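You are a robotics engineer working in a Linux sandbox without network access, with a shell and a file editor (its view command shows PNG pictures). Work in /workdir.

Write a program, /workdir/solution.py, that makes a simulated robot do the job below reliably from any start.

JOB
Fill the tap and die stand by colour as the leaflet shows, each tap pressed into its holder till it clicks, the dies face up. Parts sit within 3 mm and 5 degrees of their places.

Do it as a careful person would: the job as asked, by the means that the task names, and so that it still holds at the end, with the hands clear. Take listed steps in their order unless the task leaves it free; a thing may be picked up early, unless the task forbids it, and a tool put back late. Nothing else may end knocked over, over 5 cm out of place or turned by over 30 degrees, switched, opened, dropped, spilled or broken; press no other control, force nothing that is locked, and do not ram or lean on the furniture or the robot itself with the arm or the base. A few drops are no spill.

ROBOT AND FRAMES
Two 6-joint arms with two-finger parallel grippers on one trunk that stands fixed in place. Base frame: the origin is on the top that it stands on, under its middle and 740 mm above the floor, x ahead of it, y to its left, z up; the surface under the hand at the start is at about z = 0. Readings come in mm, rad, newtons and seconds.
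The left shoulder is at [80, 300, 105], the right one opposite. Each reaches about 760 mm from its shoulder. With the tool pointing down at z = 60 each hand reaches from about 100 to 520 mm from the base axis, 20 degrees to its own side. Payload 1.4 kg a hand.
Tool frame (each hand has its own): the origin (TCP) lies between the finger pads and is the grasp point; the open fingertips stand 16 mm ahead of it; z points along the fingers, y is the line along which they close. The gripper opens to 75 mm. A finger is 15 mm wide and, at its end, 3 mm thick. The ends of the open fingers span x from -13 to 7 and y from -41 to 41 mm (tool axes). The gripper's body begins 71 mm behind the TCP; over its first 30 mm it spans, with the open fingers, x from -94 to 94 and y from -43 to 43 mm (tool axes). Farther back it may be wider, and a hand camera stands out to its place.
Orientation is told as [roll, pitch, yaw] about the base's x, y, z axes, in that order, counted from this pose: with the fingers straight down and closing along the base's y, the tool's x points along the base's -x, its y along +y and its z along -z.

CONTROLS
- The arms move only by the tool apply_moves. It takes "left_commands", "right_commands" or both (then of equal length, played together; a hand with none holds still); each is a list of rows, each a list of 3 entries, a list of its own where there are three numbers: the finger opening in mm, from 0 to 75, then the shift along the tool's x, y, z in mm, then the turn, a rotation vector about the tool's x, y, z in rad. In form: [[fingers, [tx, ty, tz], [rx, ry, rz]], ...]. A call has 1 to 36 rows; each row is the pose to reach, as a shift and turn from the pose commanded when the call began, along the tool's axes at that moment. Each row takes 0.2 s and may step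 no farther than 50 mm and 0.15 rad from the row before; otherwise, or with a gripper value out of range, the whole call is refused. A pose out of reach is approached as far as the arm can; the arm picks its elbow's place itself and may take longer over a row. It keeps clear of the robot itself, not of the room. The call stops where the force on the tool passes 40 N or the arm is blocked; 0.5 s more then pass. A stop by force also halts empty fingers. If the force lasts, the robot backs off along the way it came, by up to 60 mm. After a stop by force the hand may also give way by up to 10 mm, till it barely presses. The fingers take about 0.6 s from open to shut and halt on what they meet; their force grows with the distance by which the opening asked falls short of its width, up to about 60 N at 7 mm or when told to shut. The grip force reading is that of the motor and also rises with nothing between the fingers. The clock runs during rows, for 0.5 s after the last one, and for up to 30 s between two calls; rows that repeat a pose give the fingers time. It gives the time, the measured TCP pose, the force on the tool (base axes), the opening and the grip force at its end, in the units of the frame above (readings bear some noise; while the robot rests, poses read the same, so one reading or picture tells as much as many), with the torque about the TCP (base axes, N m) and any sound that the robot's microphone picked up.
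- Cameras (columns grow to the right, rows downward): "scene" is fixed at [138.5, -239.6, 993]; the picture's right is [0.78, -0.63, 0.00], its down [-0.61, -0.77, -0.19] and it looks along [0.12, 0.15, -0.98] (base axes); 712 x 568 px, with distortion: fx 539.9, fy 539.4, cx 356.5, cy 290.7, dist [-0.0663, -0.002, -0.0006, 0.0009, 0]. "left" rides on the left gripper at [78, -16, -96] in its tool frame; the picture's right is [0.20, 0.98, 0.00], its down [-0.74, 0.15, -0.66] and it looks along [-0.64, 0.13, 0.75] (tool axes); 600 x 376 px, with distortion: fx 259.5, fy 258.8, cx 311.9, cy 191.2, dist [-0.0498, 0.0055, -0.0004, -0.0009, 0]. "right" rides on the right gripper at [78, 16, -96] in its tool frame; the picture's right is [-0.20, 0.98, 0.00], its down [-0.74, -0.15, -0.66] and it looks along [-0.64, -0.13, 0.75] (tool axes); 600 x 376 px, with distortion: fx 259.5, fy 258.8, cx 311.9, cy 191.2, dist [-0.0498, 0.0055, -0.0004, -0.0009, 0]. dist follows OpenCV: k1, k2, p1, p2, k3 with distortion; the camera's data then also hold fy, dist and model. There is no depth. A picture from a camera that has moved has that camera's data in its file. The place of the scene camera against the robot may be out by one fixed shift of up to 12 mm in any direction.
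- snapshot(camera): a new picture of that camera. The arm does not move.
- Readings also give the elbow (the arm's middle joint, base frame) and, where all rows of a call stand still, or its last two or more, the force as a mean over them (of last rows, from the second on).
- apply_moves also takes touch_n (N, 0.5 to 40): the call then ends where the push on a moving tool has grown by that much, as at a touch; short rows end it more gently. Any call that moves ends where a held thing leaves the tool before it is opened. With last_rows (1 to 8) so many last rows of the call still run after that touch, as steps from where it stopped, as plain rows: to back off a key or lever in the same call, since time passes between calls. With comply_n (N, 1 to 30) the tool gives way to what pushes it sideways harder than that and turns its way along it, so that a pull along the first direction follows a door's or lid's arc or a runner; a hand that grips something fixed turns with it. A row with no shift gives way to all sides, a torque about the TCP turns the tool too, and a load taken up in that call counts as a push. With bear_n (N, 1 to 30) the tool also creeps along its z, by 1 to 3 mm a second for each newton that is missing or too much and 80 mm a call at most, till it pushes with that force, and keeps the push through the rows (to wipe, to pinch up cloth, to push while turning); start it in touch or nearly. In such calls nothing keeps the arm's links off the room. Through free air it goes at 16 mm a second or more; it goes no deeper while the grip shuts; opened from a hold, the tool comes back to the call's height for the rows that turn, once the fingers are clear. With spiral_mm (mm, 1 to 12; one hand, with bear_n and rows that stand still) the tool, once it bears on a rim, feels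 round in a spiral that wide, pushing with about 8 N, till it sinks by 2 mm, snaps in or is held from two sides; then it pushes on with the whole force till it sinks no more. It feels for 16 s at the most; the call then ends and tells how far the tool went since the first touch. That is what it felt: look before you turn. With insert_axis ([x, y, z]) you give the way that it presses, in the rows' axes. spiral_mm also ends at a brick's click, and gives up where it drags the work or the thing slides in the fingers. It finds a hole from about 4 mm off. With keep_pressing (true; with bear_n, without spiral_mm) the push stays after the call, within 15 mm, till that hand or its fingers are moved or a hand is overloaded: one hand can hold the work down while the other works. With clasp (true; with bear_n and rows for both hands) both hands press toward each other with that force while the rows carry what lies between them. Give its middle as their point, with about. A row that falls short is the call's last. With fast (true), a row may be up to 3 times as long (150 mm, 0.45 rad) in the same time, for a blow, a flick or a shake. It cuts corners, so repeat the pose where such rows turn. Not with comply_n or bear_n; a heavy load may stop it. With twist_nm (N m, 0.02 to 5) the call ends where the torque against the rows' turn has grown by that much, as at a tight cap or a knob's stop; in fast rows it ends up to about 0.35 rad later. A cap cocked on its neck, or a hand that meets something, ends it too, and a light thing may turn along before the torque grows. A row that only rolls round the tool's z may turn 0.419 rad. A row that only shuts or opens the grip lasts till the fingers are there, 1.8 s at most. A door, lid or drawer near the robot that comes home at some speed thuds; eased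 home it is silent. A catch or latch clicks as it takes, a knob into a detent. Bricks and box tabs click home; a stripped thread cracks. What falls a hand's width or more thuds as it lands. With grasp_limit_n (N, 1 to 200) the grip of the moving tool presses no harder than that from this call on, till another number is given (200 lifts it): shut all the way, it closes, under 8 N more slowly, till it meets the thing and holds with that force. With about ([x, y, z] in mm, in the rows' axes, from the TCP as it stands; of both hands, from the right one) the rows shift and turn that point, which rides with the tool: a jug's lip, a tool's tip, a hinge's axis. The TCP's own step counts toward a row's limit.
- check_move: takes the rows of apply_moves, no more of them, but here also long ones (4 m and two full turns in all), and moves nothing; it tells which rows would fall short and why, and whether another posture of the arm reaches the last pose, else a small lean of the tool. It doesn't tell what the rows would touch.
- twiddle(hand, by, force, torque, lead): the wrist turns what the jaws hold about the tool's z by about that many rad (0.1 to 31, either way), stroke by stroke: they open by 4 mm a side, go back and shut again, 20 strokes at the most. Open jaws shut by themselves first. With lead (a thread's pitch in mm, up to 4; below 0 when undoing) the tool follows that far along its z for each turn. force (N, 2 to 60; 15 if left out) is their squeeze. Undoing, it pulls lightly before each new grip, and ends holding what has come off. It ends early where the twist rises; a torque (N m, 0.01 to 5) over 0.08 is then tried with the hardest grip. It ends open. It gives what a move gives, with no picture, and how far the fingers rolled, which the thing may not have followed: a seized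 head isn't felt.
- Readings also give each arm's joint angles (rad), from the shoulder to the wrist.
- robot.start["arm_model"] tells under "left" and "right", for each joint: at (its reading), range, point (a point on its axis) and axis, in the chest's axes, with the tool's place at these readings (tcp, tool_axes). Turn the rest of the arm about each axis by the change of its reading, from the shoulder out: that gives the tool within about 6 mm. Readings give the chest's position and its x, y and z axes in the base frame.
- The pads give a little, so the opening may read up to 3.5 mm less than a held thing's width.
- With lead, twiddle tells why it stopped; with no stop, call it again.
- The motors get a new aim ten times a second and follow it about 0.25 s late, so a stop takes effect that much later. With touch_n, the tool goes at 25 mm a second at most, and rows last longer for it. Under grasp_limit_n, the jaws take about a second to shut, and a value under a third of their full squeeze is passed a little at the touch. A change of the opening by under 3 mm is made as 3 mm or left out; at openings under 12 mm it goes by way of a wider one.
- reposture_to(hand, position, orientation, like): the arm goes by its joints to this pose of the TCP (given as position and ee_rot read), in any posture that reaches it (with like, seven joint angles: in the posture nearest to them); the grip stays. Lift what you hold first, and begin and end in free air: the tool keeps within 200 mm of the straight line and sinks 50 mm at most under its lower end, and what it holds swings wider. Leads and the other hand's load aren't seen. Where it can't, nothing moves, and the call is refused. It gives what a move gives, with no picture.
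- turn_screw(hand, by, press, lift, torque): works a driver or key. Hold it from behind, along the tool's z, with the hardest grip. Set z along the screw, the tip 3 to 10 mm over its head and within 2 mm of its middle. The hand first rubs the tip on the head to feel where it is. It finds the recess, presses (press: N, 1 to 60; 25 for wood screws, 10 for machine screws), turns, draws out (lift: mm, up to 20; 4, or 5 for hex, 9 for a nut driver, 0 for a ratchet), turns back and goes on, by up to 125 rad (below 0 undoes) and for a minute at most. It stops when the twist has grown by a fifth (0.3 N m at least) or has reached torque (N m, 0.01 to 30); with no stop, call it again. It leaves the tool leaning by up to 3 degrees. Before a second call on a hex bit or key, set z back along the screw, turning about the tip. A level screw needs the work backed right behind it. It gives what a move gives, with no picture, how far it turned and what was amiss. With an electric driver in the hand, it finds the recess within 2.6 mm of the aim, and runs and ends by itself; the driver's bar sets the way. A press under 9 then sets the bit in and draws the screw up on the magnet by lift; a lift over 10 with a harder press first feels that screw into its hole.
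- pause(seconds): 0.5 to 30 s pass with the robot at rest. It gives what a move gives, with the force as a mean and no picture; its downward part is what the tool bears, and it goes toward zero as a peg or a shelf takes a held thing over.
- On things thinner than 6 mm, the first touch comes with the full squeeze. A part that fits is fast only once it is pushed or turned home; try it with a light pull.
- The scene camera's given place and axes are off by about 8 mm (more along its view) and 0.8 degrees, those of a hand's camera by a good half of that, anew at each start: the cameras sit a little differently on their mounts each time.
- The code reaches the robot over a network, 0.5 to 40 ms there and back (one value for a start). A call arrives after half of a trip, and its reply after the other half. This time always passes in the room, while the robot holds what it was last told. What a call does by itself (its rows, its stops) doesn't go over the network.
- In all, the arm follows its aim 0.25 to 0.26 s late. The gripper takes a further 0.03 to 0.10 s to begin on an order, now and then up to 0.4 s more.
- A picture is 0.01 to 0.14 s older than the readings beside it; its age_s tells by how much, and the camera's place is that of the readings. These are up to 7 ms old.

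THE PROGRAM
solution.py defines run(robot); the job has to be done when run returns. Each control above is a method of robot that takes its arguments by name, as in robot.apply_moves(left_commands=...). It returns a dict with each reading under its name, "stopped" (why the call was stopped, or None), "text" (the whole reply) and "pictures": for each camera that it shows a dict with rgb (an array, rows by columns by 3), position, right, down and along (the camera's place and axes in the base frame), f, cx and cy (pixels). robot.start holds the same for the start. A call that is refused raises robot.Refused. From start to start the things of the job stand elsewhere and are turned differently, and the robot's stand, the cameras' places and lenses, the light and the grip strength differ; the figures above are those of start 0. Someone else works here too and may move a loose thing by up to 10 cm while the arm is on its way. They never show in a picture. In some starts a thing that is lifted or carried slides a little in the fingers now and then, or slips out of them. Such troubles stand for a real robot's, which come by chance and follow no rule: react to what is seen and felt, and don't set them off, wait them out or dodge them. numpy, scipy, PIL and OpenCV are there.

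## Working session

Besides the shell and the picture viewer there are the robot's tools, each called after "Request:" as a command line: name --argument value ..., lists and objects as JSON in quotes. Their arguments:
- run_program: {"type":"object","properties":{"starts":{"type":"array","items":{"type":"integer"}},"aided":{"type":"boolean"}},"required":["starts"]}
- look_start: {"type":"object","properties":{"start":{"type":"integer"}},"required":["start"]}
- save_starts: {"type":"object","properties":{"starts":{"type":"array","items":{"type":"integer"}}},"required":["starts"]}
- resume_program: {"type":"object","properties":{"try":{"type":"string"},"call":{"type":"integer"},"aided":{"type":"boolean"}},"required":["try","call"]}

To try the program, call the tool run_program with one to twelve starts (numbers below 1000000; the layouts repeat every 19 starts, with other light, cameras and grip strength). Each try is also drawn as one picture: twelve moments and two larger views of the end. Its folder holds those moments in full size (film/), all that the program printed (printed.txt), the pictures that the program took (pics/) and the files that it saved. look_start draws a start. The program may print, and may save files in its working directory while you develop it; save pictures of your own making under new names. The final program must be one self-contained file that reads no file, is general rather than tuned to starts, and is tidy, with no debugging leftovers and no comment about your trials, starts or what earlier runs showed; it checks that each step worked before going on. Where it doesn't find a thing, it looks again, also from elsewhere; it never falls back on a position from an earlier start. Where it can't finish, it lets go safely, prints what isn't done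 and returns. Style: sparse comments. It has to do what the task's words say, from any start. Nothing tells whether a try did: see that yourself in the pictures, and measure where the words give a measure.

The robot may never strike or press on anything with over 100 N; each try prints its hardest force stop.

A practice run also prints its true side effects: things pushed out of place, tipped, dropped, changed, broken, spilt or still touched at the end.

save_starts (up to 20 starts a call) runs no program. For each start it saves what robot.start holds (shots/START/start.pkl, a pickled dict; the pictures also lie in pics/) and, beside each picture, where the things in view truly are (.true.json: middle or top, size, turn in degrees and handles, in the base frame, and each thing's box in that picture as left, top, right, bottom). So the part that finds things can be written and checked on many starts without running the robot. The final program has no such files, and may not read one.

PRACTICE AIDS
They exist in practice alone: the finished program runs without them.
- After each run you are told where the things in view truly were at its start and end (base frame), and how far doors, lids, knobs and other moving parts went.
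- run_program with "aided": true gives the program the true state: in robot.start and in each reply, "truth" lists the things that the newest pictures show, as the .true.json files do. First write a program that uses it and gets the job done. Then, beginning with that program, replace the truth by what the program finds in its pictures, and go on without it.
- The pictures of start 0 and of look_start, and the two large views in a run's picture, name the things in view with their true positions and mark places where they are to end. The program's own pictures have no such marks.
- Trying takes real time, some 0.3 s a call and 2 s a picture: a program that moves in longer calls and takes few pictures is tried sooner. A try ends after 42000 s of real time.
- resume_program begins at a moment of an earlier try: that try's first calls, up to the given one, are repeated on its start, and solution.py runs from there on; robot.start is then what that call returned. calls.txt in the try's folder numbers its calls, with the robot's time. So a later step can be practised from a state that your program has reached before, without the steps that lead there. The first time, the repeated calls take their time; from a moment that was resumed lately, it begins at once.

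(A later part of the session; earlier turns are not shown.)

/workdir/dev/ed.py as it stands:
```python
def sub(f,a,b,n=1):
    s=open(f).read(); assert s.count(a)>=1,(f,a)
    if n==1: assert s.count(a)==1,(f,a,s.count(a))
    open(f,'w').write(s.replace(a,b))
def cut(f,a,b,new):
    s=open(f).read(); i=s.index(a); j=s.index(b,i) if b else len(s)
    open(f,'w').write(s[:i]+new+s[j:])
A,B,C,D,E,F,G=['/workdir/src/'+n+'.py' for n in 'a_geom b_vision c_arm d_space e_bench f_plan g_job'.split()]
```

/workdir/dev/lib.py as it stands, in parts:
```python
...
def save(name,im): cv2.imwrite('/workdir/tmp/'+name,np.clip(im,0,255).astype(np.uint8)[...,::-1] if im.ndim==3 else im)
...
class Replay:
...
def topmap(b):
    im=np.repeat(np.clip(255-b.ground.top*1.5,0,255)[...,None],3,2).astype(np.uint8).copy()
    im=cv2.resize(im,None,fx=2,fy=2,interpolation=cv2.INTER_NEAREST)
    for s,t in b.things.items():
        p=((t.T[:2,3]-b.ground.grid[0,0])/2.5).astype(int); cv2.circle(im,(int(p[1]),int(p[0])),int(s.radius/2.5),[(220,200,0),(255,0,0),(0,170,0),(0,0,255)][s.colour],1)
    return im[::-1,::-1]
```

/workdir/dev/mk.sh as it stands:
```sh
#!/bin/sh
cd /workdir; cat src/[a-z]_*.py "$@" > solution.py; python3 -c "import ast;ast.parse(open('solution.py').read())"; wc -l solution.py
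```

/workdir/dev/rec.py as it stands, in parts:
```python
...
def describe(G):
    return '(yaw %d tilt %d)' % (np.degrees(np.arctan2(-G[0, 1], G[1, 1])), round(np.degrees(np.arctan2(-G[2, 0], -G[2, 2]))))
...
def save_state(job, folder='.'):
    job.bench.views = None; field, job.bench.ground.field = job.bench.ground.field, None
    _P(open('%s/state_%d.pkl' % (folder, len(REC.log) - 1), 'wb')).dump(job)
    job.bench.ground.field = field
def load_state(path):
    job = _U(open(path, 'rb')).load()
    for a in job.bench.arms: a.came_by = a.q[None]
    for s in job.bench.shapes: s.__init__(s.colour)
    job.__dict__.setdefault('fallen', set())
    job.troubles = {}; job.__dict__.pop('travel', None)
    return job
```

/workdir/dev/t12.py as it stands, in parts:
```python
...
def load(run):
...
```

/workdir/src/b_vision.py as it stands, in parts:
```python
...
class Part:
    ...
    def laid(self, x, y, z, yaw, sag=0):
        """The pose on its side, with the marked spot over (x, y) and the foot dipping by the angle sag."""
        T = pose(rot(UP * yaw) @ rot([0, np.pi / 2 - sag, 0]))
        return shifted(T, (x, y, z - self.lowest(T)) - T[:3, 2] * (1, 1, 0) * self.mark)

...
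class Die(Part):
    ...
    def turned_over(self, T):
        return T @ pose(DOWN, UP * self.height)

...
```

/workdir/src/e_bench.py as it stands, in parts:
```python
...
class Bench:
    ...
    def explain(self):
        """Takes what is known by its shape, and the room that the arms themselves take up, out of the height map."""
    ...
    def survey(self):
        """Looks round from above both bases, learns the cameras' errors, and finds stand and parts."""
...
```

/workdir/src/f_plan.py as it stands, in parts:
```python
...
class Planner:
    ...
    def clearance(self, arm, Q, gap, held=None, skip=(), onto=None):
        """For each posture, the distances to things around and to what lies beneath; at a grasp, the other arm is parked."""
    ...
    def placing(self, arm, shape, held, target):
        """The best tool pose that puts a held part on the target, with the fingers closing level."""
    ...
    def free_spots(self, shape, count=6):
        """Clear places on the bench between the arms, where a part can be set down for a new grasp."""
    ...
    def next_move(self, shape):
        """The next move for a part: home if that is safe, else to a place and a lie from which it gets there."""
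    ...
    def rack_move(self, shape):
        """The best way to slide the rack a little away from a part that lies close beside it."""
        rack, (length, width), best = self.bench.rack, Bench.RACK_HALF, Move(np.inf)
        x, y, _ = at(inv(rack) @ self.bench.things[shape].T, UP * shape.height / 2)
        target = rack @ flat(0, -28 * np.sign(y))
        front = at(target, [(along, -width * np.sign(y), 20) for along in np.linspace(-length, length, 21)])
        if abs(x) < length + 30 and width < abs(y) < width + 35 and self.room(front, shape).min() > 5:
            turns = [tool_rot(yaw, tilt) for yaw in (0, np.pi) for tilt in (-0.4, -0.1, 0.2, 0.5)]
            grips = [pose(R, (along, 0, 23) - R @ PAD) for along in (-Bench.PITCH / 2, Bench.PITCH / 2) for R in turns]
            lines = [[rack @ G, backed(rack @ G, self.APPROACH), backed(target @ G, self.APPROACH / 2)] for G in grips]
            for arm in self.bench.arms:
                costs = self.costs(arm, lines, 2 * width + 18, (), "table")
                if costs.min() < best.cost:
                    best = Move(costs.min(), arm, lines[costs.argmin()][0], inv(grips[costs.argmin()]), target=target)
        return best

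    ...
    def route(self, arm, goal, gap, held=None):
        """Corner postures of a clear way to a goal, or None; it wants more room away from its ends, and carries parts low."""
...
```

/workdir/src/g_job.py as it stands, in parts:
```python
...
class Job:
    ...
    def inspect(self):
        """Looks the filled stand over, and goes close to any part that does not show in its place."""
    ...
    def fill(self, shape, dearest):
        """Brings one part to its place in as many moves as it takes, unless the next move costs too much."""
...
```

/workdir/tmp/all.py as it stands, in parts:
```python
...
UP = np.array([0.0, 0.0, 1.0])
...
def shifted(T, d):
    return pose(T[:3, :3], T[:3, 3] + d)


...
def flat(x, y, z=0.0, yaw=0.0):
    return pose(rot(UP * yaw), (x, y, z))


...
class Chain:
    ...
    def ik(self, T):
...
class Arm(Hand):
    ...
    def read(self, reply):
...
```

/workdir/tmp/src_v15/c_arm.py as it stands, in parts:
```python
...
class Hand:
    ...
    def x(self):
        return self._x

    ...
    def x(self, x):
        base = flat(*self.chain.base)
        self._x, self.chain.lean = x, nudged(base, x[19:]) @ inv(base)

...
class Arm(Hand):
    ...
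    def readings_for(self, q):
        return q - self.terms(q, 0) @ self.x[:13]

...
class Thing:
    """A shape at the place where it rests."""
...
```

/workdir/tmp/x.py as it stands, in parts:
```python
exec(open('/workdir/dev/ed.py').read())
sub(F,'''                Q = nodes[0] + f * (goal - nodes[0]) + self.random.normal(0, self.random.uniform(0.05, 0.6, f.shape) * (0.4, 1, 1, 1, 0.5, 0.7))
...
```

Request:
resume_program --try "068_start719" --call 823 --aided true

```text
start 719: the program ran to its end; ended at 1547 s after 360 calls; force stops 0; side effects: none; picture: runs/071_start719/film.png
truly, at the start (base frame, mm): yellow tap holder middle [238.0, -354.0, 23.0], turned -124.0 degrees; yellow banded die middle [492.0, 187.0, 6.0], turned 35.0 degrees; red tap holder middle [561.0, -396.0, 23.0], turned -4.0 degrees; green tap holder middle [228.0, -181.0, 23.0], turned -46.0 degrees; green banded die middle [426.0, 86.0, 9.0], turned 55.0 degrees; blue tap holder middle [484.0, -243.0, 23.0], turned 114.0 degrees; blue banded die middle [113.0, 54.0, 11.0], turned -170.0 degrees; yellow ringed tap middle [368.0, -8.0, 49.0], turned -95.0 degrees; red ringed tap middle [239.0, 3.0, 54.0], turned -95.0 degrees; green ringed tap middle [433.0, -14.0, 61.0], turned -95.0 degrees; blue ringed tap middle [304.0, -3.0, 64.0], turned -95.0 degrees; knurled nut middle [357.0, 338.0, 86.0], turned -90.0 degrees; pipe guide middle [357.0, 383.0, 77.0], turned -90.0 degrees; die head cover middle [357.0, 383.0, 71.0], turned -90.0 degrees; chaser middle [381.0, 407.0, 45.0], turned 45.0 degrees; scrap tray middle [357.0, 211.0, 15.0], turned -90.0 degrees
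truly, at the end (base frame, mm): yellow tap holder middle [407.0, -100.0, 29.0], turned 111.0 degrees; yellow banded die middle [346.0, -100.0, 27.0], turned 31.0 degrees; red tap holder middle [407.0, -165.0, 29.0], turned 30.0 degrees; red banded die middle [347.0, -165.0, 29.0], turned -85.0 degrees; green tap holder middle [407.0, -232.0, 29.0], turned -108.0 degrees; green banded die middle [347.0, -232.0, 31.0], turned 70.0 degrees; blue tap holder middle [407.0, -304.0, 29.0], turned 117.0 degrees; blue banded die middle [347.0, -304.0, 33.0], turned 67.0 degrees; yellow ringed tap middle [407.0, -100.0, 72.0], turned 53.0 degrees; red ringed tap middle [407.0, -165.0, 77.0], turned -156.0 degrees; green ringed tap middle [407.0, -232.0, 84.0], turned -121.0 degrees; blue ringed tap middle [407.0, -304.0, 87.0], turned -148.0 degrees; knurled nut middle [357.0, 338.0, 86.0], turned -90.0 degrees; pipe guide middle [357.0, 383.0, 77.0], turned -90.0 degrees; die head cover middle [357.0, 383.0, 71.0], turned -90.0 degrees; scrap tray middle [357.0, 211.0, 15.0], turned -90.0 degrees
All dies, holders and taps are in place.
real time 650
```

```bash
cd /workdir && grep -v "stops so far\|seated?\|pulse" runs/071_start719/notes.txt | grep -v "witness\|  stand\|  holder\|cmp\|lower\|sink\|press\|miss \[" | cut -c1-180 | head -90; python3 - <<'E'
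import pickle,glob
for run in sorted(glob.glob('/workdir/runs/071_*/log.pkl')):
    L=pickle.load(open(run,'rb')); last=None; out=[]
    for i,(n,k,r) in enumerate(L):
        for t in (r.get('truth') or []) if isinstance(r,dict) else []:
            if 'block' in t['name'] and (t['centre'],t['yaw'])!=last: last=(t['centre'],t['yaw']); out.append((i,last))
    print(run[14:],out[:8])
E
```

```text
  49   locate [(0.17, array([382., -57.,  21.]), 97), (0.14, array([382., -57.,  21.]), 95), (0.14, array([378., -60.,  31.]), 102)]
  55   locate [(1.19, array([388., -53.,   6.]), 89), (1.17, array([388., -53.,   6.]), 89), (1.17, array([388., -53.,   6.]), 89)]
  55   found [387.8 -53.2   5.8] 89
  55   TRUE yellow ringed tap [404.0, -52.0, 10.0] tilt 97 [-2.0, 22.0]
  55 MAKE ROOM 8.88 (yaw -5 tilt 11)
  66   gap 47.7
  67   rack [338.2  14.2   0. ] [338.4  22.9   0. ] [ 0.   0.  -0.5]
  74   locate [(0.15, array([391., -54.,   6.]), 89), (0.14, array([362., -63.,  60.]), 20), (0.14, array([365., -63.,  51.]), 21)]
  80   locate [(1.05, array([388., -55.,  16.]), 97), (0.99, array([389., -55.,  15.]), 96), (0.99, array([389., -55.,  15.]), 95)]
  80   found [388.3 -55.   16.5] 97
  80   TRUE yellow ringed tap [404.0, -52.0, 10.0] tilt 97 [-2.0, 22.0]
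  80 MAKE ROOM inf None
  80 yellow tap left (yaw 5 tilt 6) 118.1 [109.8 -16.3   4.9] CRAMPED 80 lean -8 skew 0
  83   spot 0.98 41 [ 2.4 -0.9 -1.3]
  91   spot 0.99 42 [ 2.  -0.9 -2.1]
  91   at grasp [  0.5   0.4 -19.3]
  98   spot 1.0 42 [ 2.4  0.6 -2.8]
  98   at grasp [-0.3  1.2 -1.9]
 100   gap 8.4 51.7
 101   in hand 0.99 41 [-0.4 -0.7  0.4] [-1.2 -0.8 -0.3]
 104   in hand 0.98 40 [-0.1  0.5  0.2] [ 1.  -0.6  7.2]
 144 yellow tap right (yaw -59 tilt -37) 47.2 [ 393.5 -102.4   28. ] None
 147   spot 0.8 34 [ 0.3 -2.8  1.2]
 149   spot 0.81 34 [ 1.9 -1.4  1.1]
 149   at grasp [-4.7  9.4 -9.4]
 154   spot 0.81 34 [ 1.9 -1.9  0.7]
 154   at grasp [-1.2 -0.4 -0.1]
 156   gap 8.7 51.0
 157   in hand 0.74 31 [ 0.3 -0.5 -0.1] [ 6.6  2.9 -8.6]
 161   in hand 0.93 39 [-0.1  0.7  0. ] [-6.7 -1.5  8.4]
 162   ERR [6.  2.7 7.7]
 165   in hand 0.95 40 [-0.   0.6 -0. ] [-5.7 -0.9  7.1]
 166   ERR [6.3 2.3 6.6]
 177   in hand 0.98 41 [-0.1  0.6  0.1] [-4.9 -1.6  6.1]
 178   ERR [5.4 1.6 6.6]
 182   in hand 0.97 41 [-0.1  0.8  0. ] [-6.9 -1.4  8.7]
 183   ERR [4.9 3.8 6.5]
 194   in hand 0.97 41 [-0.2  0.6  0.1] [-5.4 -2.   6.7]
 195   ERR [6.  1.7 7.6]
 202   in hand 0.99 42 [-0.1  0.7  0.1] [-6.3 -2.2  7.8]
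 203   ERR [4.8 3.9 7.3]
 207   in hand 0.95 40 [-0.1  0.7  0.1] [-6.1 -1.7  7.6]
 208   ERR [5.1 3.3 6.7]
 219   in hand 0.97 41 [-0.2  0.6  0.1] [-5.3 -2.1  6.6]
 220   ERR [5.  1.5 6.3]
 225   in hand 0.95 40 [-0.1  0.7 -0.1] [-6.2 -1.   7.7]
 226   ERR [5.4 3.1 6.7]
 237   in hand 0.95 40 [-0.1  0.5 -0.1] [-4.2 -0.7  5.2]
 238   ERR [4.1 2.8 6.6]
 242   in hand 0.98 41 [-0.   0.6 -0.1] [-5.3 -0.7  6.6]
 243   ERR [5.1 2.5 6.5]
 254   in hand 0.98 41 [-0.1  0.5 -0.1] [-4.6 -0.4  5.8]
 255   ERR [5.1 1.8 7. ]
 257   in hand 0.98 41 [-0.1  0.6 -0.1] [-5.2 -0.9  6.5]
 258   ERR [4.6 0.8 5.5]
 269   in hand 0.98 41 [-0.1  0.5 -0.3] [-4.6  0.6  5.7]
 270   ERR [5.5 1.3 6.5]
 275   in hand 1.0 42 [-0.1  0.6 -0.3] [-5.2 -0.1  6.5]
 276   ERR [5.3 2.3 6.6]
 287   in hand 0.95 40 [ 0.3 -0.1 -1.3] [ 1.   7.3 -1.2]
 288   ERR [1.9 0.6 6.8]
 291   in hand 0.95 40 [ 0.3 -0.1 -1.3] [ 0.6  7.2 -0.7]
 292   ERR [2.8 0.7 7.2]
 303 yellow tap right (yaw 30 tilt 20) 2.9 [ 393.5 -102.4   28. ] None
 305   spot 0.89 30 [-6.9 -2.   1.1]
 307   spot 0.79 28 [-0.2  0.7  0.8]
 307   at grasp [  5.6   4.7 -12.1]
 309   spot 0.81 31 [-1.8  0.6  1. ]
 309   at grasp [-0.8  0.7  1.2]
 310   gap 8.7 52.4
 311   in hand 0.77 32 [-0.   1.1 -0.1] [-8.   1.4  3.5]
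 315   in hand 0.83 34 [-0.1 -0.1  0.2] [ 1.3 -0.1 -0.5]
 316   ERR [-0.  -0.2  0.9]
 323   in hand 0.9 37 [ 0.3 -0.1 -0.3] [ 1.2  4.7 -0.5]
 324   ERR [-0.   0.3  1.7]
 327   in hand 0.9 36 [ 0.3 -0.  -0.3] [ 0.9  5.1 -0.4]
 328   ERR [0.8 0.2 1.6]
 337 REMARK None ['heard: snap']
 339   in hand 0.79 32 [ 0.3  0.1 -0.5] [ 0.3  5.5 -0.2]
 342   TRUE yellow ringed tap [407.0, -100.0, 72.0] tilt 0 [28.0, 116.0]
 348   locate [(0.7, array([ 391., -102.,   70.]), 0), (0.7, array([ 392., -102.,   70.]), 0), (0.68, array([ 392., -102.,   70.]), 0)]
 354   locate [(0.93, array([ 391., -102.,   70.]), 0), (0.42, array([401., -91.,  49.]), 0), (-0.21, array([421., -58.,  49.]), 0)]
 354   found [ 392.6 -102.1   72. ] 0
 354   TRUE yellow ringed tap [407.0, -100.0, 72.0] tilt 0 [28.0, 116.0]
071_start719/log.pkl [(12, ([336.0, -5.0, 14.0], -95.0)), (66, ([336.0, -4.0, 14.0], -95.0)), (67, ([338.0, 15.0, 14.0], -96.0))]
```

```bash
cd /workdir && python3 - <<'E'
exec(open('/workdir/dev/ed.py').read())
sub(F,'flat(0, -28 * np.sign(y))','flat(0, -32 * np.sign(y))')
E
cat > tmp/cfg.py <<'E'

SEED = 15; KINDS = {'die': 2}; COLS = ['yellow', 'red']
def _work(job):
    job.bench.survey()
    for dearest in (12, np.inf):
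        for s in job.bench.shapes[:2]:
            if s not in job.done: job.fill(s, dearest)
    job.inspect()
Job.work = _work
E
sh dev/mk.sh dev/rec.py tmp/cfg.py dev/e16.py
```

```text
2572 solution.py
```

Request:
run_program --starts '[723,726,497,718,724,712]' --aided true

```text
start 723: the program ran to its end; ended at 695 s after 512 calls; force stops 0; side effects: none; picture: runs/072_start723/film.png
truly, at the start (base frame, mm): yellow tap holder middle [257.0, -346.0, 23.0], turned -69.0 degrees; yellow banded die middle [472.0, 208.0, 6.0], turned 40.0 degrees; red tap holder middle [416.0, -304.0, 23.0], turned 95.0 degrees; red banded die middle [298.0, 153.0, 7.0], turned -95.0 degrees; green tap holder middle [148.0, -312.0, 23.0], turned 107.0 degrees; green banded die middle [403.0, 138.0, 9.0], turned -86.0 degrees; blue tap holder middle [331.0, -356.0, 23.0], turned 104.0 degrees; blue banded die middle [31.0, 103.0, 11.0], turned 172.0 degrees; yellow ringed tap middle [310.0, 60.0, 49.0], turned -94.0 degrees; red ringed tap middle [180.0, 69.0, 54.0], turned -94.0 degrees; green ringed tap middle [374.0, 56.0, 61.0], turned -94.0 degrees; blue ringed tap middle [245.0, 64.0, 64.0], turned -94.0 degrees; knurled nut middle [307.0, 388.0, 86.0], turned -90.0 degrees; scrap tray middle [307.0, 261.0, 15.0], turned -90.0 degrees; chaser middle [331.0, 409.0, 45.0], turned -45.0 degrees; pipe guide middle [307.0, 433.0, 77.0], turned -90.0 degrees
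truly, at the end (base frame, mm): yellow tap holder middle [257.0, -346.0, 23.0], turned -69.0 degrees; yellow banded die middle [297.0, -50.0, 27.0], turned -121.0 degrees; red tap holder middle [416.0, -304.0, 23.0], turned 95.0 degrees; red banded die middle [297.0, -115.0, 29.0], turned -22.0 degrees; green tap holder middle [148.0, -312.0, 23.0], turned 107.0 degrees; green banded die middle [403.0, 138.0, 9.0], turned -86.0 degrees; blue tap holder middle [331.0, -356.0, 23.0], turned 104.0 degrees; blue banded die middle [31.0, 103.0, 11.0], turned 172.0 degrees; red ringed tap middle [180.0, 69.0, 54.0], turned -94.0 degrees; blue ringed tap middle [245.0, 64.0, 64.0], turned -94.0 degrees; knurled nut middle [307.0, 388.0, 86.0], turned -90.0 degrees; pipe guide middle [307.0, 433.0, 77.0], turned -90.0 degrees; chaser middle [283.0, 409.0, 45.0], turned -135.0 degrees; die head cover middle [307.0, 433.0, 71.0], turned -90.0 degrees; scrap tray middle [307.0, 261.0, 15.0], turned -90.0 degrees; knurled nut middle [307.0, 478.0, 86.0], turned -90.0 degrees
Not done: green die, blue die, yellow holder, red holder, green holder, blue holder, yellow tap, red tap, green tap, blue tap
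real time 1064

start 726: the program ran to its end; ended at 557 s after 334 calls; force stops 0; side effects: none; picture: runs/072_start726/film.png
truly, at the start (base frame, mm): yellow tap holder middle [348.0, -346.0, 23.0], turned 85.0 degrees; yellow banded die middle [475.0, 206.0, 6.0], turned -50.0 degrees; red tap holder middle [584.0, -370.0, 23.0], turned 114.0 degrees; red banded die middle [252.0, 82.0, 7.0], turned -82.0 degrees; green tap holder middle [192.0, -276.0, 23.0], turned -133.0 degrees; green banded die middle [419.0, 140.0, 9.0], turned -90.0 degrees; blue tap holder middle [275.0, -386.0, 23.0], turned -150.0 degrees; blue banded die middle [175.0, -10.0, 11.0], turned -58.0 degrees; yellow ringed tap middle [448.0, 65.0, 49.0], turned -94.0 degrees; red ringed tap middle [318.0, 74.0, 54.0], turned -94.0 degrees; green ringed tap middle [513.0, 61.0, 61.0], turned -94.0 degrees; blue ringed tap middle [383.0, 70.0, 64.0], turned -94.0 degrees; knurled nut middle [357.0, 388.0, 86.0], turned -90.0 degrees; scrap tray middle [357.0, 261.0, 15.0], turned -90.0 degrees; chaser middle [333.0, 409.0, 45.0], turned -135.0 degrees; pipe guide middle [357.0, 433.0, 77.0], turned -90.0 degrees
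truly, at the end (base frame, mm): yellow tap holder middle [348.0, -346.0, 23.0], turned 85.0 degrees; yellow banded die middle [347.0, -50.0, 27.0], turned 82.0 degrees; red tap holder middle [584.0, -370.0, 23.0], turned 114.0 degrees; red banded die middle [347.0, -115.0, 29.0], turned 178.0 degrees; green tap holder middle [192.0, -276.0, 23.0], turned -133.0 degrees; green banded die middle [419.0, 140.0, 9.0], turned -90.0 degrees; blue tap holder middle [275.0, -386.0, 23.0], turned -150.0 degrees; blue banded die middle [175.0, -10.0, 11.0], turned -58.0 degrees; yellow ringed tap middle [448.0, 65.0, 49.0], turned -84.0 degrees; red ringed tap middle [318.0, 74.0, 54.0], turned -94.0 degrees; green ringed tap middle [513.0, 61.0, 61.0], turned -94.0 degrees; blue ringed tap middle [383.0, 70.0, 64.0], turned -94.0 degrees; knurled nut middle [357.0, 388.0, 86.0], turned -90.0 degrees; die head cover middle [357.0, 433.0, 71.0], turned -90.0 degrees; scrap tray middle [357.0, 261.0, 15.0], turned -90.0 degrees; draining block middle [416.0, 68.0, 14.0], turned -94.0 degrees
Not done: green die, blue die, yellow holder, red holder, green holder, blue holder, yellow tap, red tap, green tap, blue tap
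real time 899

start 497: the program ran to its end; ended at 465 s after 331 calls; force stops 0; side effects: none; picture: runs/072_start497/film.png
truly, at the start (base frame, mm): yellow tap holder middle [211.0, -413.0, 23.0], turned -51.0 degrees; yellow banded die middle [512.0, 96.0, 6.0], turned -19.0 degrees; red tap holder middle [483.0, -348.0, 23.0], turned 45.0 degrees; red banded die middle [242.0, 71.0, 7.0], turned 180.0 degrees; green tap holder middle [202.0, -289.0, 23.0], turned 158.0 degrees; green banded die middle [366.0, 77.0, 9.0], turned 39.0 degrees; blue tap holder middle [349.0, -415.0, 23.0], turned -140.0 degrees; blue banded die middle [212.0, 182.0, 11.0], turned -172.0 degrees; yellow ringed tap middle [402.0, 6.0, 49.0], turned -90.0 degrees; red ringed tap middle [272.0, 6.0, 54.0], turned -90.0 degrees; green ringed tap middle [467.0, 6.0, 61.0], turned -90.0 degrees; blue ringed tap middle [337.0, 6.0, 64.0], turned -90.0 degrees; knurled nut middle [357.0, 338.0, 86.0], turned -90.0 degrees; chaser middle [381.0, 359.0, 45.0], turned -45.0 degrees; pipe guide middle [357.0, 383.0, 77.0], turned -90.0 degrees; die head cover middle [357.0, 383.0, 71.0], turned -90.0 degrees
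truly, at the end (base frame, mm): yellow tap holder middle [211.0, -413.0, 23.0], turned -51.0 degrees; yellow banded die middle [347.0, -100.0, 27.0], turned 7.0 degrees; red tap holder middle [483.0, -348.0, 23.0], turned 45.0 degrees; red banded die middle [347.0, -165.0, 29.0], turned 5.0 degrees; green tap holder middle [202.0, -289.0, 23.0], turned 158.0 degrees; green banded die middle [366.0, 77.0, 9.0], turned 39.0 degrees; blue tap holder middle [349.0, -415.0, 23.0], turned -140.0 degrees; blue banded die middle [212.0, 182.0, 11.0], turned -172.0 degrees; yellow ringed tap middle [402.0, 6.0, 49.0], turned -90.0 degrees; red ringed tap middle [272.0, 6.0, 54.0], turned -90.0 degrees; green ringed tap middle [467.0, 6.0, 61.0], turned -90.0 degrees; blue ringed tap middle [337.0, 6.0, 64.0], turned -90.0 degrees; knurled nut middle [357.0, 338.0, 86.0], turned -90.0 degrees; pipe guide middle [357.0, 383.0, 77.0], turned -90.0 degrees; die head cover middle [357.0, 383.0, 71.0], turned -90.0 degrees; knurled nut middle [357.0, 428.0, 86.0], turned -90.0 degrees
Not done: green die, blue die, yellow holder, red holder, green holder, blue holder, yellow tap, red tap, green tap, blue tap
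real time 780

start 718: the program ran to its end; ended at 656 s after 361 calls; force stops 0; side effects: none; picture: runs/072_start718/film.png
truly, at the start (base frame, mm): yellow tap holder middle [163.0, -246.0, 23.0], turned -96.0 degrees; yellow banded die middle [466.0, 190.0, 6.0], turned 85.0 degrees; red tap holder middle [437.0, -343.0, 23.0], turned 8.0 degrees; red banded die middle [280.0, 145.0, 7.0], turned -102.0 degrees; green tap holder middle [279.0, -352.0, 23.0], turned -157.0 degrees; green banded die middle [383.0, 155.0, 9.0], turned -84.0 degrees; blue tap holder middle [431.0, -265.0, 23.0], turned -86.0 degrees; blue banded die middle [44.0, 110.0, 11.0], turned 98.0 degrees; yellow ringed tap middle [323.0, 63.0, 49.0], turned -94.0 degrees; red ringed tap middle [193.0, 72.0, 54.0], turned -94.0 degrees; green ringed tap middle [388.0, 59.0, 61.0], turned -94.0 degrees; blue ringed tap middle [258.0, 68.0, 64.0], turned -94.0 degrees; knurled nut middle [307.0, 388.0, 86.0], turned -90.0 degrees; scrap tray middle [307.0, 261.0, 15.0], turned -90.0 degrees; chaser middle [331.0, 409.0, 45.0], turned -45.0 degrees; pipe guide middle [307.0, 433.0, 77.0], turned -90.0 degrees
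truly, at the end (base frame, mm): yellow tap holder middle [163.0, -246.0, 23.0], turned -96.0 degrees; yellow banded die middle [100.0, -116.0, 15.0], turned 93.0 degrees; red tap holder middle [437.0, -343.0, 23.0], turned 8.0 degrees; red banded die middle [297.0, -115.0, 29.0], turned -67.0 degrees; green tap holder middle [279.0, -352.0, 23.0], turned -157.0 degrees; green banded die middle [383.0, 155.0, 9.0], turned -84.0 degrees; blue tap holder middle [431.0, -265.0, 23.0], turned -86.0 degrees; blue banded die middle [44.0, 110.0, 11.0], turned 98.0 degrees; yellow ringed tap middle [323.0, 61.0, 49.0], turned -95.0 degrees; red ringed tap middle [193.0, 72.0, 54.0], turned -95.0 degrees; green ringed tap middle [388.0, 56.0, 61.0], turned -95.0 degrees; blue ringed tap middle [258.0, 67.0, 64.0], turned -95.0 degrees; knurled nut middle [307.0, 388.0, 86.0], turned -90.0 degrees; pipe guide middle [307.0, 433.0, 77.0], turned -90.0 degrees; die head cover middle [307.0, 433.0, 71.0], turned -90.0 degrees; chaser middle [331.0, 409.0, 45.0], turned -45.0 degrees
Not done: yellow die (no clear way), green die, blue die, yellow holder, red holder, green holder, blue holder, yellow tap, red tap, green tap, blue tap
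real time 1073

start 724: the program ran to its end; ended at 355 s after 309 calls; force stops 0; side effects: none; picture: runs/072_start724/film.png
truly, at the start (base frame, mm): yellow tap holder middle [243.0, -413.0, 23.0], turned 104.0 degrees; yellow banded die middle [461.0, 80.0, 6.0], turned -82.0 degrees; red tap holder middle [478.0, -398.0, 23.0], turned -26.0 degrees; red banded die middle [246.0, 52.0, 7.0], turned 148.0 degrees; green tap holder middle [236.0, -310.0, 23.0], turned 146.0 degrees; green banded die middle [372.0, 80.0, 9.0], turned -99.0 degrees; blue tap holder middle [364.0, -434.0, 23.0], turned -112.0 degrees; blue banded die middle [99.0, 34.0, 11.0], turned -168.0 degrees; yellow ringed tap middle [453.0, -3.0, 49.0], turned -96.0 degrees; red ringed tap middle [324.0, 10.0, 54.0], turned -96.0 degrees; green ringed tap middle [518.0, -9.0, 61.0], turned -96.0 degrees; blue ringed tap middle [389.0, 4.0, 64.0], turned -96.0 degrees; knurled nut middle [357.0, 338.0, 86.0], turned -90.0 degrees; pipe guide middle [357.0, 383.0, 77.0], turned -90.0 degrees; die head cover middle [357.0, 383.0, 71.0], turned -90.0 degrees; chaser middle [333.0, 359.0, 45.0], turned -135.0 degrees
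truly, at the end (base frame, mm): yellow tap holder middle [243.0, -413.0, 23.0], turned 104.0 degrees; yellow banded die middle [347.0, -100.0, 27.0], turned -127.0 degrees; red tap holder middle [478.0, -398.0, 23.0], turned -26.0 degrees; red banded die middle [347.0, -165.0, 29.0], turned 137.0 degrees; green tap holder middle [236.0, -310.0, 23.0], turned 146.0 degrees; green banded die middle [372.0, 80.0, 9.0], turned -99.0 degrees; blue tap holder middle [364.0, -434.0, 23.0], turned -112.0 degrees; blue banded die middle [99.0, 34.0, 11.0], turned -168.0 degrees; yellow ringed tap middle [453.0, -3.0, 49.0], turned -96.0 degrees; red ringed tap middle [324.0, 10.0, 54.0], turned -96.0 degrees; green ringed tap middle [518.0, -9.0, 61.0], turned -96.0 degrees; blue ringed tap middle [389.0, 4.0, 64.0], turned -96.0 degrees; knurled nut middle [357.0, 338.0, 86.0], turned -90.0 degrees; pipe guide middle [357.0, 383.0, 77.0], turned -90.0 degrees; chaser middle [333.0, 359.0, 45.0], turned -135.0 degrees; die head cover middle [357.0, 383.0, 71.0], turned -90.0 degrees
Not done: green die, blue die, yellow holder, red holder, green holder, blue holder, yellow tap, red tap, green tap, blue tap
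real time 513

start 712: the program ran to its end; ended at 670 s after 411 calls; force stops 0; side effects: none; picture: runs/072_start712/film.png
truly, at the start (base frame, mm): yellow tap holder middle [331.0, -399.0, 23.0], turned 94.0 degrees; yellow banded die middle [495.0, 239.0, 6.0], turned -157.0 degrees; red tap holder middle [484.0, -196.0, 23.0], turned -39.0 degrees; red banded die middle [388.0, 130.0, 7.0], turned 88.0 degrees; green tap holder middle [226.0, -376.0, 23.0], turned 49.0 degrees; green banded die middle [457.0, 151.0, 9.0], turned -87.0 degrees; blue tap holder middle [493.0, -388.0, 23.0], turned -32.0 degrees; red ringed tap middle [240.0, 55.0, 54.0], turned -87.0 degrees; green ringed tap middle [435.0, 66.0, 61.0], turned -87.0 degrees; blue ringed tap middle [305.0, 58.0, 64.0], turned -87.0 degrees; knurled nut middle [357.0, 388.0, 86.0], turned -90.0 degrees; scrap tray middle [357.0, 261.0, 15.0], turned -90.0 degrees; chaser middle [333.0, 409.0, 45.0], turned -135.0 degrees; pipe guide middle [357.0, 433.0, 77.0], turned -90.0 degrees; die head cover middle [357.0, 433.0, 71.0], turned -90.0 degrees; knurled nut middle [357.0, 478.0, 86.0], turned -90.0 degrees
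truly, at the end (base frame, mm): yellow tap holder middle [331.0, -399.0, 23.0], turned 94.0 degrees; yellow banded die middle [347.0, -50.0, 27.0], turned 72.0 degrees; red tap holder middle [484.0, -196.0, 23.0], turned -39.0 degrees; red banded die middle [347.0, -115.0, 29.0], turned 49.0 degrees; green tap holder middle [226.0, -376.0, 23.0], turned 49.0 degrees; blue tap holder middle [493.0, -388.0, 23.0], turned -32.0 degrees; blue banded die middle [211.0, 180.0, 11.0], turned 167.0 degrees; yellow ringed tap middle [370.0, 62.0, 49.0], turned -87.0 degrees; green ringed tap middle [435.0, 66.0, 61.0], turned -87.0 degrees; blue ringed tap middle [305.0, 58.0, 64.0], turned -87.0 degrees; knurled nut middle [357.0, 388.0, 86.0], turned -90.0 degrees; pipe guide middle [357.0, 433.0, 77.0], turned -90.0 degrees; die head cover middle [357.0, 433.0, 71.0], turned -90.0 degrees; knurled nut middle [357.0, 478.0, 86.0], turned -90.0 degrees; scrap tray middle [357.0, 261.0, 15.0], turned -90.0 degrees; draining block middle [337.0, 60.0, 14.0], turned -87.0 degrees
Not done: green die, blue die, yellow holder, red holder, green holder, blue holder, yellow tap, red tap, green tap, blue tap
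real time 1061
```

```bash
cd /workdir && for r in runs/072_start*; do echo == $r; grep -v "stops so far" $r/notes.txt | grep -A1 "FACE" | grep -v "^--" | paste - - | sed 's/banded die//; s/  */ /g' | cut -c1-110; grep "TRUE" $r/notes.txt | awk '{a[$3]=$0} END{for(k in a) print "   last", a[k]}' | cut -c1-90; done; echo; grep -v "stops so far\|seated?\|pulse\|  spot\|in hand\|ERR\|  stand\|miss \[\|lower\|at grasp\|  face" runs/072_start718/notes.txt | cut -c1-170 | head -70
```

```text
== runs/072_start497
 70 FACE yellow die 0.294	 70 TRUE yellow [423.0, -114.0, 32.0] tilt 0 [26.0, 37.0]
 144 FACE red die 0.017	 144 TRUE red [224.0, 49.0, 7.0] tilt 180 [0.0, 14.0]
 176 FACE red die 0.020	 176 TRUE red [224.0, 49.0, 7.0] tilt 180 [0.0, 14.0]
 274 FACE red die 0.307	 274 TRUE red [112.0, -60.0, 7.0] tilt 0 [0.0, 14.0]
   last  325   TRUE red banded die [347.0, -165.0, 29.0] tilt 0 [22.0, 36.0]
   last   99   TRUE yellow banded die [347.0, -100.0, 27.0] tilt 0 [22.0, 33.0]
== runs/072_start712
 83 FACE yellow die 0.022	 91 red die right (yaw 95 tilt 20) 11.1 [ 345.2 -124.8 22. ] None
 119 FACE red die 0.518	 125 red die right (yaw 33 tilt 10) 3.7 [ 345.1 -125.5 22. ] None
 155 FACE yellow die 0.019	 155 yellow die right (yaw 27 tilt 20) 69.7 [135. -75. 11.] None
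 180 FACE yellow die 0.004	 215 yellow die right (yaw -12 tilt -37) 59.8 [122.8 40.2 15. ] None
 347 FACE yellow die 0.239	 347 TRUE yellow [130.0, -75.0, 6.0] tilt 0 [0.0, 11.0]
   last  405   TRUE yellow banded die [347.0, -50.0, 27.0] tilt 0 [22.0, 33.0]
== runs/072_start718
 74 FACE yellow die 0.021	 91 face 0.74 1.0 1.1 ['0.004']
 95 FACE yellow die 0.006	 95 MAKE ROOM inf None
 119 FACE yellow die 0.010	 119 MAKE ROOM inf None
 145 FACE yellow die 0.003	 145 TRUE yellow [120.0, -45.0, 6.0] tilt 180 [0.0, 11.0]
 320 FACE red die 0.721	 320 TRUE red [323.0, -70.0, 33.0] tilt 0 [26.0, 40.0]
   last  355   TRUE red banded die [297.0, -115.0, 29.0] tilt 0 [22.0, 36.0]
   last  268   TRUE yellow banded die [100.0, -114.0, 72.0] tilt 90 [51.0, 93.0]
== runs/072_start723
 92 FACE yellow die 0.028	 92 TRUE yellow [490.0, 198.0, 6.0] tilt 180 [0.0, 11.0]
 231 FACE yellow die 0.069	 231 TRUE yellow [114.0, 3.0, 6.0] tilt 0 [0.0, 11.0]
 294 FACE yellow die 0.359	 294 TRUE yellow [297.0, -50.0, 27.0] tilt 0 [22.0, 33.0]
 331 FACE red die 0.226	 331 TRUE red [312.0, -72.0, 37.0] tilt 13 [24.0, 49.0]
   last  506   TRUE red banded die [297.0, -115.0, 29.0] tilt 0 [22.0, 36.0]
   last  294   TRUE yellow banded die [297.0, -50.0, 27.0] tilt 0 [22.0, 33.0]
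== runs/072_start724
 71 FACE yellow die 0.443	 71 TRUE yellow [546.0, -107.0, 6.0] tilt 0 [0.0, 11.0]
 214 FACE red die 0.375	 214 TRUE red [225.0, -145.0, 7.0] tilt 0 [0.0, 14.0]
 259 FACE red die 0.359	 259 TRUE red [255.0, -145.0, 7.0] tilt 0 [0.0, 14.0]
   last  303   TRUE red banded die [347.0, -165.0, 29.0] tilt 0 [22.0, 36.0]
   last  162   TRUE yellow banded die [347.0, -100.0, 27.0] tilt 0 [22.0, 33.0]
== runs/072_start726
 89 FACE yellow die 0.027	 89 TRUE yellow [473.0, 47.0, 33.0] tilt 180 [27.0, 38.0]
 137 FACE red die 0.493	 137 TRUE red [334.0, -93.0, 33.0] tilt 0 [26.0, 40.0]
 176 FACE yellow die 0.018	 176 TRUE yellow [473.0, 47.0, 33.0] tilt 180 [27.0, 38.0]
 200 FACE yellow die 0.013	 200 TRUE yellow [473.0, 47.0, 33.0] tilt 180 [27.0, 38.0]
 270 FACE yellow die 0.335	 270 TRUE yellow [159.0, 89.0, 6.0] tilt 0 [0.0, 11.0]
   last  168   TRUE red banded die [347.0, -115.0, 29.0] tilt 0 [22.0, 36.0]
   last  328   TRUE yellow banded die [347.0, -50.0, 27.0] tilt 0 [22.0, 33.0]

  42 yellow die left (yaw -64 tilt 10) 4.9 [283. -55.  22.] None
  55   gap 28.9 54.6
  59 DROP yellow die 9 24
  59 REMARK test drop []
  59 SNAG the arm was stopped
  62   locate [(0.91, array([362.,  93.,   6.]), 0), (-0.02, array([ 229., -179.,   39.]), 107), (-0.02, array([ 233., -166.,   46.]), 63)]
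  68   locate [(1.64, array([362.,  93.,   6.]), 0), (1.39, array([362.,  93.,   6.]), 0), (1.38, array([362.,  93.,   6.]), 180)]
  68   found [362.2  92.8   5.5] 0
  74   FACE yellow die 0.021
  95   FACE yellow die 0.006
  95 MAKE ROOM inf None
  95 yellow die left (yaw 81 tilt 0) 146.9 [150. -30.  11.] None
 104 SNAG the part is not where it was
 107   locate [(0.5, array([362.,  94.,   6.]), 0), (0.43, array([362.,  94.,   6.]), 180), (0.43, array([362.,  94.,   6.]), 180)]
 113   locate [(1.66, array([363.,  94.,   6.]), 0), (1.43, array([363.,  94.,   6.]), 0), (1.43, array([363.,  94.,   6.]), 0)]
 113   found [362.8  93.6   5.5] 0
 119   FACE yellow die 0.010
 119 MAKE ROOM inf None
 119 yellow die left (yaw -102 tilt 48) 130.7 [105. -45.  11.] None
 126   gap 28.9 54.2
 145   FACE yellow die 0.003
 145   TRUE yellow banded die [120.0, -45.0, 6.0] tilt 180 [0.0, 11.0]
 183 MAKE ROOM inf None
 183 yellow die right (yaw 115 tilt 40) 89.1 [  84.5 -105.    15. ] None
 190   gap 28.7 54.8
 192 SNAG no clear way
 192   TRUE yellow banded die [120.0, -45.0, 19.0] tilt 180 [13.0, 24.0]
 193 SNAG no clear way
 193   TRUE yellow banded die [121.0, -44.0, 43.0] tilt 180 [38.0, 49.0]
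 194 SNAG no clear way
 194   TRUE yellow banded die [121.0, -44.0, 63.0] tilt 180 [58.0, 69.0]
 214 yellow die right (yaw -60 tilt -37) 68.4 [ 85.2 -92.8  15. ] None
 221   gap 28.9 55.2
 223 SNAG no clear way
 223   TRUE yellow banded die [101.0, -80.0, 30.0] tilt 90 [9.0, 51.0]
 224 SNAG no clear way
 224   TRUE yellow banded die [101.0, -81.0, 56.0] tilt 90 [35.0, 77.0]
 225 SNAG no clear way
 225   TRUE yellow banded die [101.0, -81.0, 71.0] tilt 90 [51.0, 92.0]
 256 yellow die right (yaw 0 tilt -30) 62.5 [  85.2 -107.8   15. ] None
 264   gap 28.7 55.1
 266 SNAG no clear way
 266   TRUE yellow banded die [100.0, -114.0, 28.0] tilt 90 [8.0, 49.0]
 267 SNAG no clear way
 267   TRUE yellow banded die [99.0, -114.0, 52.0] tilt 90 [31.0, 73.0]
 268 SNAG no clear way
 268   TRUE yellow banded die [100.0, -114.0, 72.0] tilt 90 [51.0, 93.0]
 292 red die left (yaw -8 tilt -10) 12.2 [ 280.5 -120.1   22. ] None
 300   gap 36.9 54.9
 304 DROP red die 22 29
 304 REMARK test drop []
 304 SNAG the arm was stopped
 304   TRUE red banded die [323.0, -70.0, 33.0] tilt 0 [26.0, 40.0]
 308   locate [(0.39, array([307., -76.,  33.]), 180), (0.39, array([307., -76.,  33.]), 180), (0.39, array([307., -76.,  33.]), 180)]
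 314   locate [(1.6, array([307., -75.,  33.]), 0), (1.6, array([307., -75.,  33.]), 0), (1.6, array([307., -75.,  33.]), 0)]
 314   found [307.  -74.5  33. ] 0
 314   TRUE red banded die [323.0, -70.0, 33.0] tilt 0 [26.0, 40.0]
 320   FACE red die 0.721
 320   TRUE red banded die [323.0, -70.0, 33.0] tilt 0 [26.0, 40.0]
 334 red die right (yaw 42 tilt 10) 3.6 [ 280.1 -119.9   22. ] None
 341   gap 36.9 55.1
 355   TRUE red banded die [297.0, -115.0, 29.0] tilt 0 [22.0, 36.0]
```

```bash
cd /workdir && export OMP_NUM_THREADS=1 OPENBLAS_NUM_THREADS=1 && grep -n "def load_state" -A14 dev/rec.py; grep -n "def save_state" -A16 dev/rec.py; ls runs/072_start718/*.pkl; cat > dev/t132.py <<'E'
exec(open('/workdir/dev/lib.py').read())
job=load_state('/workdir/runs/068_start723/state_42.pkl') if not glob.glob('/workdir/runs/072_start718/state*') else None
E
sed -n '/def balls/,/^    def [a-z]*(self.*):$/p' src/c_arm.py | head -50
```

```text
48:def load_state(path):
49-    job = _U(open(path, 'rb')).load()
50-    for a in job.bench.arms: a.came_by = a.q[None]
51-    for s in job.bench.shapes: s.__init__(s.colour)
52-    job.__dict__.setdefault('fallen', set())
53-    job.troubles = {}; job.__dict__.pop('travel', None)
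54-    return job
44:def save_state(job, folder='.'):
45-    job.bench.views = None; field, job.bench.ground.field = job.bench.ground.field, None
46-    _P(open('%s/state_%d.pkl' % (folder, len(REC.log) - 1), 'wb')).dump(job)
47-    job.bench.ground.field = field
48-def load_state(path):
49-    job = _U(open(path, 'rb')).load()
50-    for a in job.bench.arms: a.came_by = a.q[None]
51-    for s in job.bench.shapes: s.__init__(s.colour)
52-    job.__dict__.setdefault('fallen', set())
53-    job.troubles = {}; job.__dict__.pop('travel', None)
54-    return job
runs/072_start718/log.pkl
runs/072_start718/shown.pkl
    def balls(self, Q, gap, held=None):
        """Spheres that cover the arm, for each true posture: the held part first, then fingers, hand and links."""
        side = np.sign(self.seat[1, 3])
        hand = Fingers(gap).balls() + [(x, y, -70, 13) for x in (-83, -57, -30, -4) for y in (-32, -11, 11, 32)]
        hand += [(-76, 0, -92, 16), (-44, 0, -92, 30)]
        hand += [(85, 17 * side, -104, 20), (52, 11 * side, -111, 13), (20, 5 * side, -116, 13), (-44, 0, -120, 38)]
        if held:
            shape, T = held
            hand = [(*at(T, p[:3]), p[3]) for p in cover(shape)] + hand
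        P, frames, hand = self.chain.point, self.chain.frames(Q), np.array(hand, float)
        groups = [(5, at(self.chain.tool, hand[:, :3])), (3, np.array([P[4] - (21, 0, 0), self.chain.wrist])),
                  (2, np.linspace(P[3], P[2], 6))]
        centres = [p @ frames[j][:, :3, :3].transpose(0, 2, 1) + frames[j][:, None, :3, 3] for j, p in groups]
        return np.concatenate(centres, 1), np.r_[hand[:, 3], [40] * self.LINK_BALLS]

    def bones(self, Q):
```

```bash
cd /workdir && export OMP_NUM_THREADS=1 OPENBLAS_NUM_THREADS=1 && sed -n '/def bones/,/def mask/p' src/c_arm.py | head -14; cat > dev/t132.py <<'E'
exec(open('/workdir/dev/lib.py').read())
run='072_start718'
REC=Replay(run); job=Job(REC); job.bench.survey()
class L: log=[0]*43
R=REC; REC=L; save_state(job,'/workdir/runs/'+run)
E
python3 dev/t132.py; cat > dev/t133.py <<'E'
exec(open('/workdir/dev/lib.py').read())
job=load_state('/workdir/runs/072_start718/state_42.pkl'); b=job.bench; pl=job.planner; s=b.shapes[0]
for a in b.arms: a.allows=lambda T:True; a.q=a.readings_for(a.chain.ik(a.parking))
for T in (s.turned_over(flat(105,-45)), s.laid(85,-86,0,np.radians(-60)), s.laid(85,-119,0,0)):
    b.things[s]=Thing(s,T); b.explain(); m=pl.next_move(s); arm=m.arm
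    print(arm.side,describe(m.grasp),round(m.cost),m.target[:3,3])
    b.things.pop(s); G=pl.placing(arm,s,m.held,m.target)[1]; print('  place',describe(G))
    q0=arm.chain.ik(shifted(m.grasp,UP*14)); q1=arm.chain.ik(shifted(G,UP*14)); keep=arm.q; arm.q=arm.readings_for(q0); arm.gap=29; arm.came_by=q0[None]
    print('  ',q0,q1,np.array(pl.clearance(arm,np.array([q0,q1]),29,(s,m.held))).ravel())
    print('  ',np.array(pl.clearance(arm,np.linspace(q0,q1,12),29,(s,m.held))).round())
    for k in range(3):
        t=time.time(); r=pl.route(arm,q1,29,(s,m.held)); print('  route',None if r is None else len(r),round(pl.worst,1),round(time.time()-t,1))
    arm.q=keep
print([x[:2,3] for x in pl.free_spots(s)])
save('a.png',cv2.resize(topmap(b),None,fx=2,fy=2))
E
python3 dev/t133.py; grep -v "stops so far\|pulse" runs/072_start718/notes.txt | awk '$1>=183 && $1<=270' | grep "in hand\|SLID\|SNAG" | cut -c1-120; sed -n '190,197p;221,226p' runs/072_start718/calls.txt
```

```text
    def bones(self, Q):
        """The base column and the upper arm as capsules."""
        P, frames = self.chain.point, self.chain.frames(Q)
        shoulder, elbow = (frames[1][:, :3, :3] @ P[j] + frames[1][:, :3, 3] for j in (1, 2))
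        return [(np.tile(P[0] * (1, 1, 0), (len(Q), 1)), shoulder, 52), (shoulder, elbow, 36)]


def cover(shape):
    balls = []
    for r, z0, z1 in shape.solids:
        size = min(r, (z1 - z0) / 2)
        turns = np.arange(8) * np.pi / 4 if r > size + 2 else [0]
        balls += [((r - size) * np.cos(a), (r - size) * np.sin(a), z, size)
                  for z in np.linspace(z0 + size, z1 - size, int((z1 - z0) / 2 / size)) for a in turns]
 191   in hand 0.82 36 [ 0.1 -0.  -0.1] [ 6.9 -4.3 -5.9]
 192 SNAG no clear way
 193 SNAG no clear way
 194 SNAG no clear way
 197   in hand 1.0 44 [ 0.  -0.1 -0.1] [ 2.2  4.7 -1.8]
 222   in hand 0.96 22 [0.  0.1 0.4] [ 0.6 -1.4 -0.9]
 223 SNAG no clear way
 224 SNAG no clear way
 225 SNAG no clear way
 228   in hand 0.96 22 [-0.1  0.   0.1] [-1.1 -0.4  1.4]
 265   in hand 1.0 22 [-0.  -0.   0.1] [ 0.2 -0.5 -0.3]
 266 SNAG no clear way
 267 SNAG no clear way
 268 SNAG no clear way
190 402.9 s apply_moves
191 402.9 s snapshot
192 404.4 s apply_moves
193 409.2 s apply_moves
194 413.1 s apply_moves
195 416.9 s apply_moves
196 425.9 s apply_moves
197 425.9 s snapshot
221 460.1 s apply_moves
222 460.1 s snapshot
223 461.8 s apply_moves
224 466.2 s apply_moves
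225 471.0 s apply_moves
226 476.0 s apply_movesTraceback (most recent call last):
  File "/workdir/dev/t133.py", line 2, in <module>
    job=load_state('/workdir/runs/072_start718/state_42.pkl'); b=job.bench; pl=job.planner; s=b.shapes[0]
  File "<string>", line 49, in load_state
TypeError: Replay.__getattr__.<locals>.call() takes 0 positional arguments but 1 was given
```

```bash
cd /workdir && export OMP_NUM_THREADS=1 OPENBLAS_NUM_THREADS=1 && sed -n 30,43p dev/rec.py; sed -i "s/^class L: log.*/job.bench.robot=None\nfor a in job.bench.arms: a.robot=None\nclass L: log=[0]*43/" dev/t132.py && python3 dev/t132.py && python3 dev/t133.py
```

```text
        say('  ERR', np.array(tr[c + ' ringed tap']['centre']) - tr[c + ' tap holder']['centre'] - UP * 23 - (at(T, UP * shape.height / 2) - rim))
    name = c + {'die': ' banded die', 'holder': ' tap holder'}.get(k, '')
    if name in tr: say('  ERR', np.array(tr[name]['centre']) - at(T, UP * shape.height / 2), 'rim', rim)
def show(view, items, tag):
    SHOWN.append((len(REC.log) - 1, tag, view.T.copy(), [(s.name, T.copy()) for s, T in items]))
def finish():
    REC.dump(); pickle.dump(SHOWN, open('shown.pkl', 'wb')); open('notes.txt', 'w').write('\n'.join(NOTES) + '\n')
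    print('real time %.0f' % (time.time() - T0))
class _P(pickle.Pickler):
    def persistent_id(s, o):
        if isinstance(o, type) and globals().get(o.__name__) is o and o.__module__ == Job.__module__: return o.__name__
        if type(o).__name__ in ('Recorder', 'Dropper') or getattr(o, '__name__', '') == 'watched': return 'REC'
class _U(pickle.Unpickler):
    def persistent_load(s, n): return globals()[n]
right (yaw 115 tilt 44) 84 [ 85.24 -77.75  15.  ]
  place (yaw -150 tilt -37)
   [ 1.1  -0.36  2.61  0.37  0.97 -0.75] [ 2.14 -0.17  2.59  0.75  2.21 -1.51] [ 27.71  16.91 -16.   -13.95]
   [[ 28.  16.  10.   9.  -2. -11. -25. -29. -23.  -9.  10.  17.]
 [-16. -30. -42. -50. -56. -59. -58. -55. -48. -39. -28. -14.]]
  route None 100 3.0
  route None 100 3.5
  route None 100 4.0
right (yaw -59 tilt -37) 39 [180. -15.   0.]
  place (yaw 79 tilt 46)
   [ 0.75 -0.46  2.79  0.66  0.93  1.85] [ 1.07 -0.28  2.63  0.01  1.34 -0.21] [ 18.86  45.17 -16.   -15.63]
   [[ 19.  23.  26.  29.  31.  34.  36.  40.  43.  44.  48.  45.]
 [-16. -18. -20. -23. -27. -30. -32. -34. -33. -31. -25. -16.]]
  route 2 0.0 1.1
  route 2 0.0 1.2
  route 2 0.0 1.2
right (yaw 0 tilt -37) 34 [180. -15.   0.]
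  place (yaw 79 tilt 46)
   [0.82 0.24 2.23 1.17 1.11 0.7 ] [ 1.07 -0.28  2.63  0.01  1.34 -0.21] [ 64.02  45.17 -16.   -15.63]
   [[ 64.  66.  71.  73.  65.  57.  53.  54.  49.  48.  51.  45.]
 [-16. -28. -38. -46. -52. -56. -57. -55. -50. -41. -30. -16.]]
  route 3 0.0 1.2
  route 3 0.0 1.2
  route 3 0.0 1.2
[array([ 90., -75.]), array([120., -30.]), array([150., -75.]), array([90., 45.]), array([ 120., -120.]), array([180., -15.])]
```

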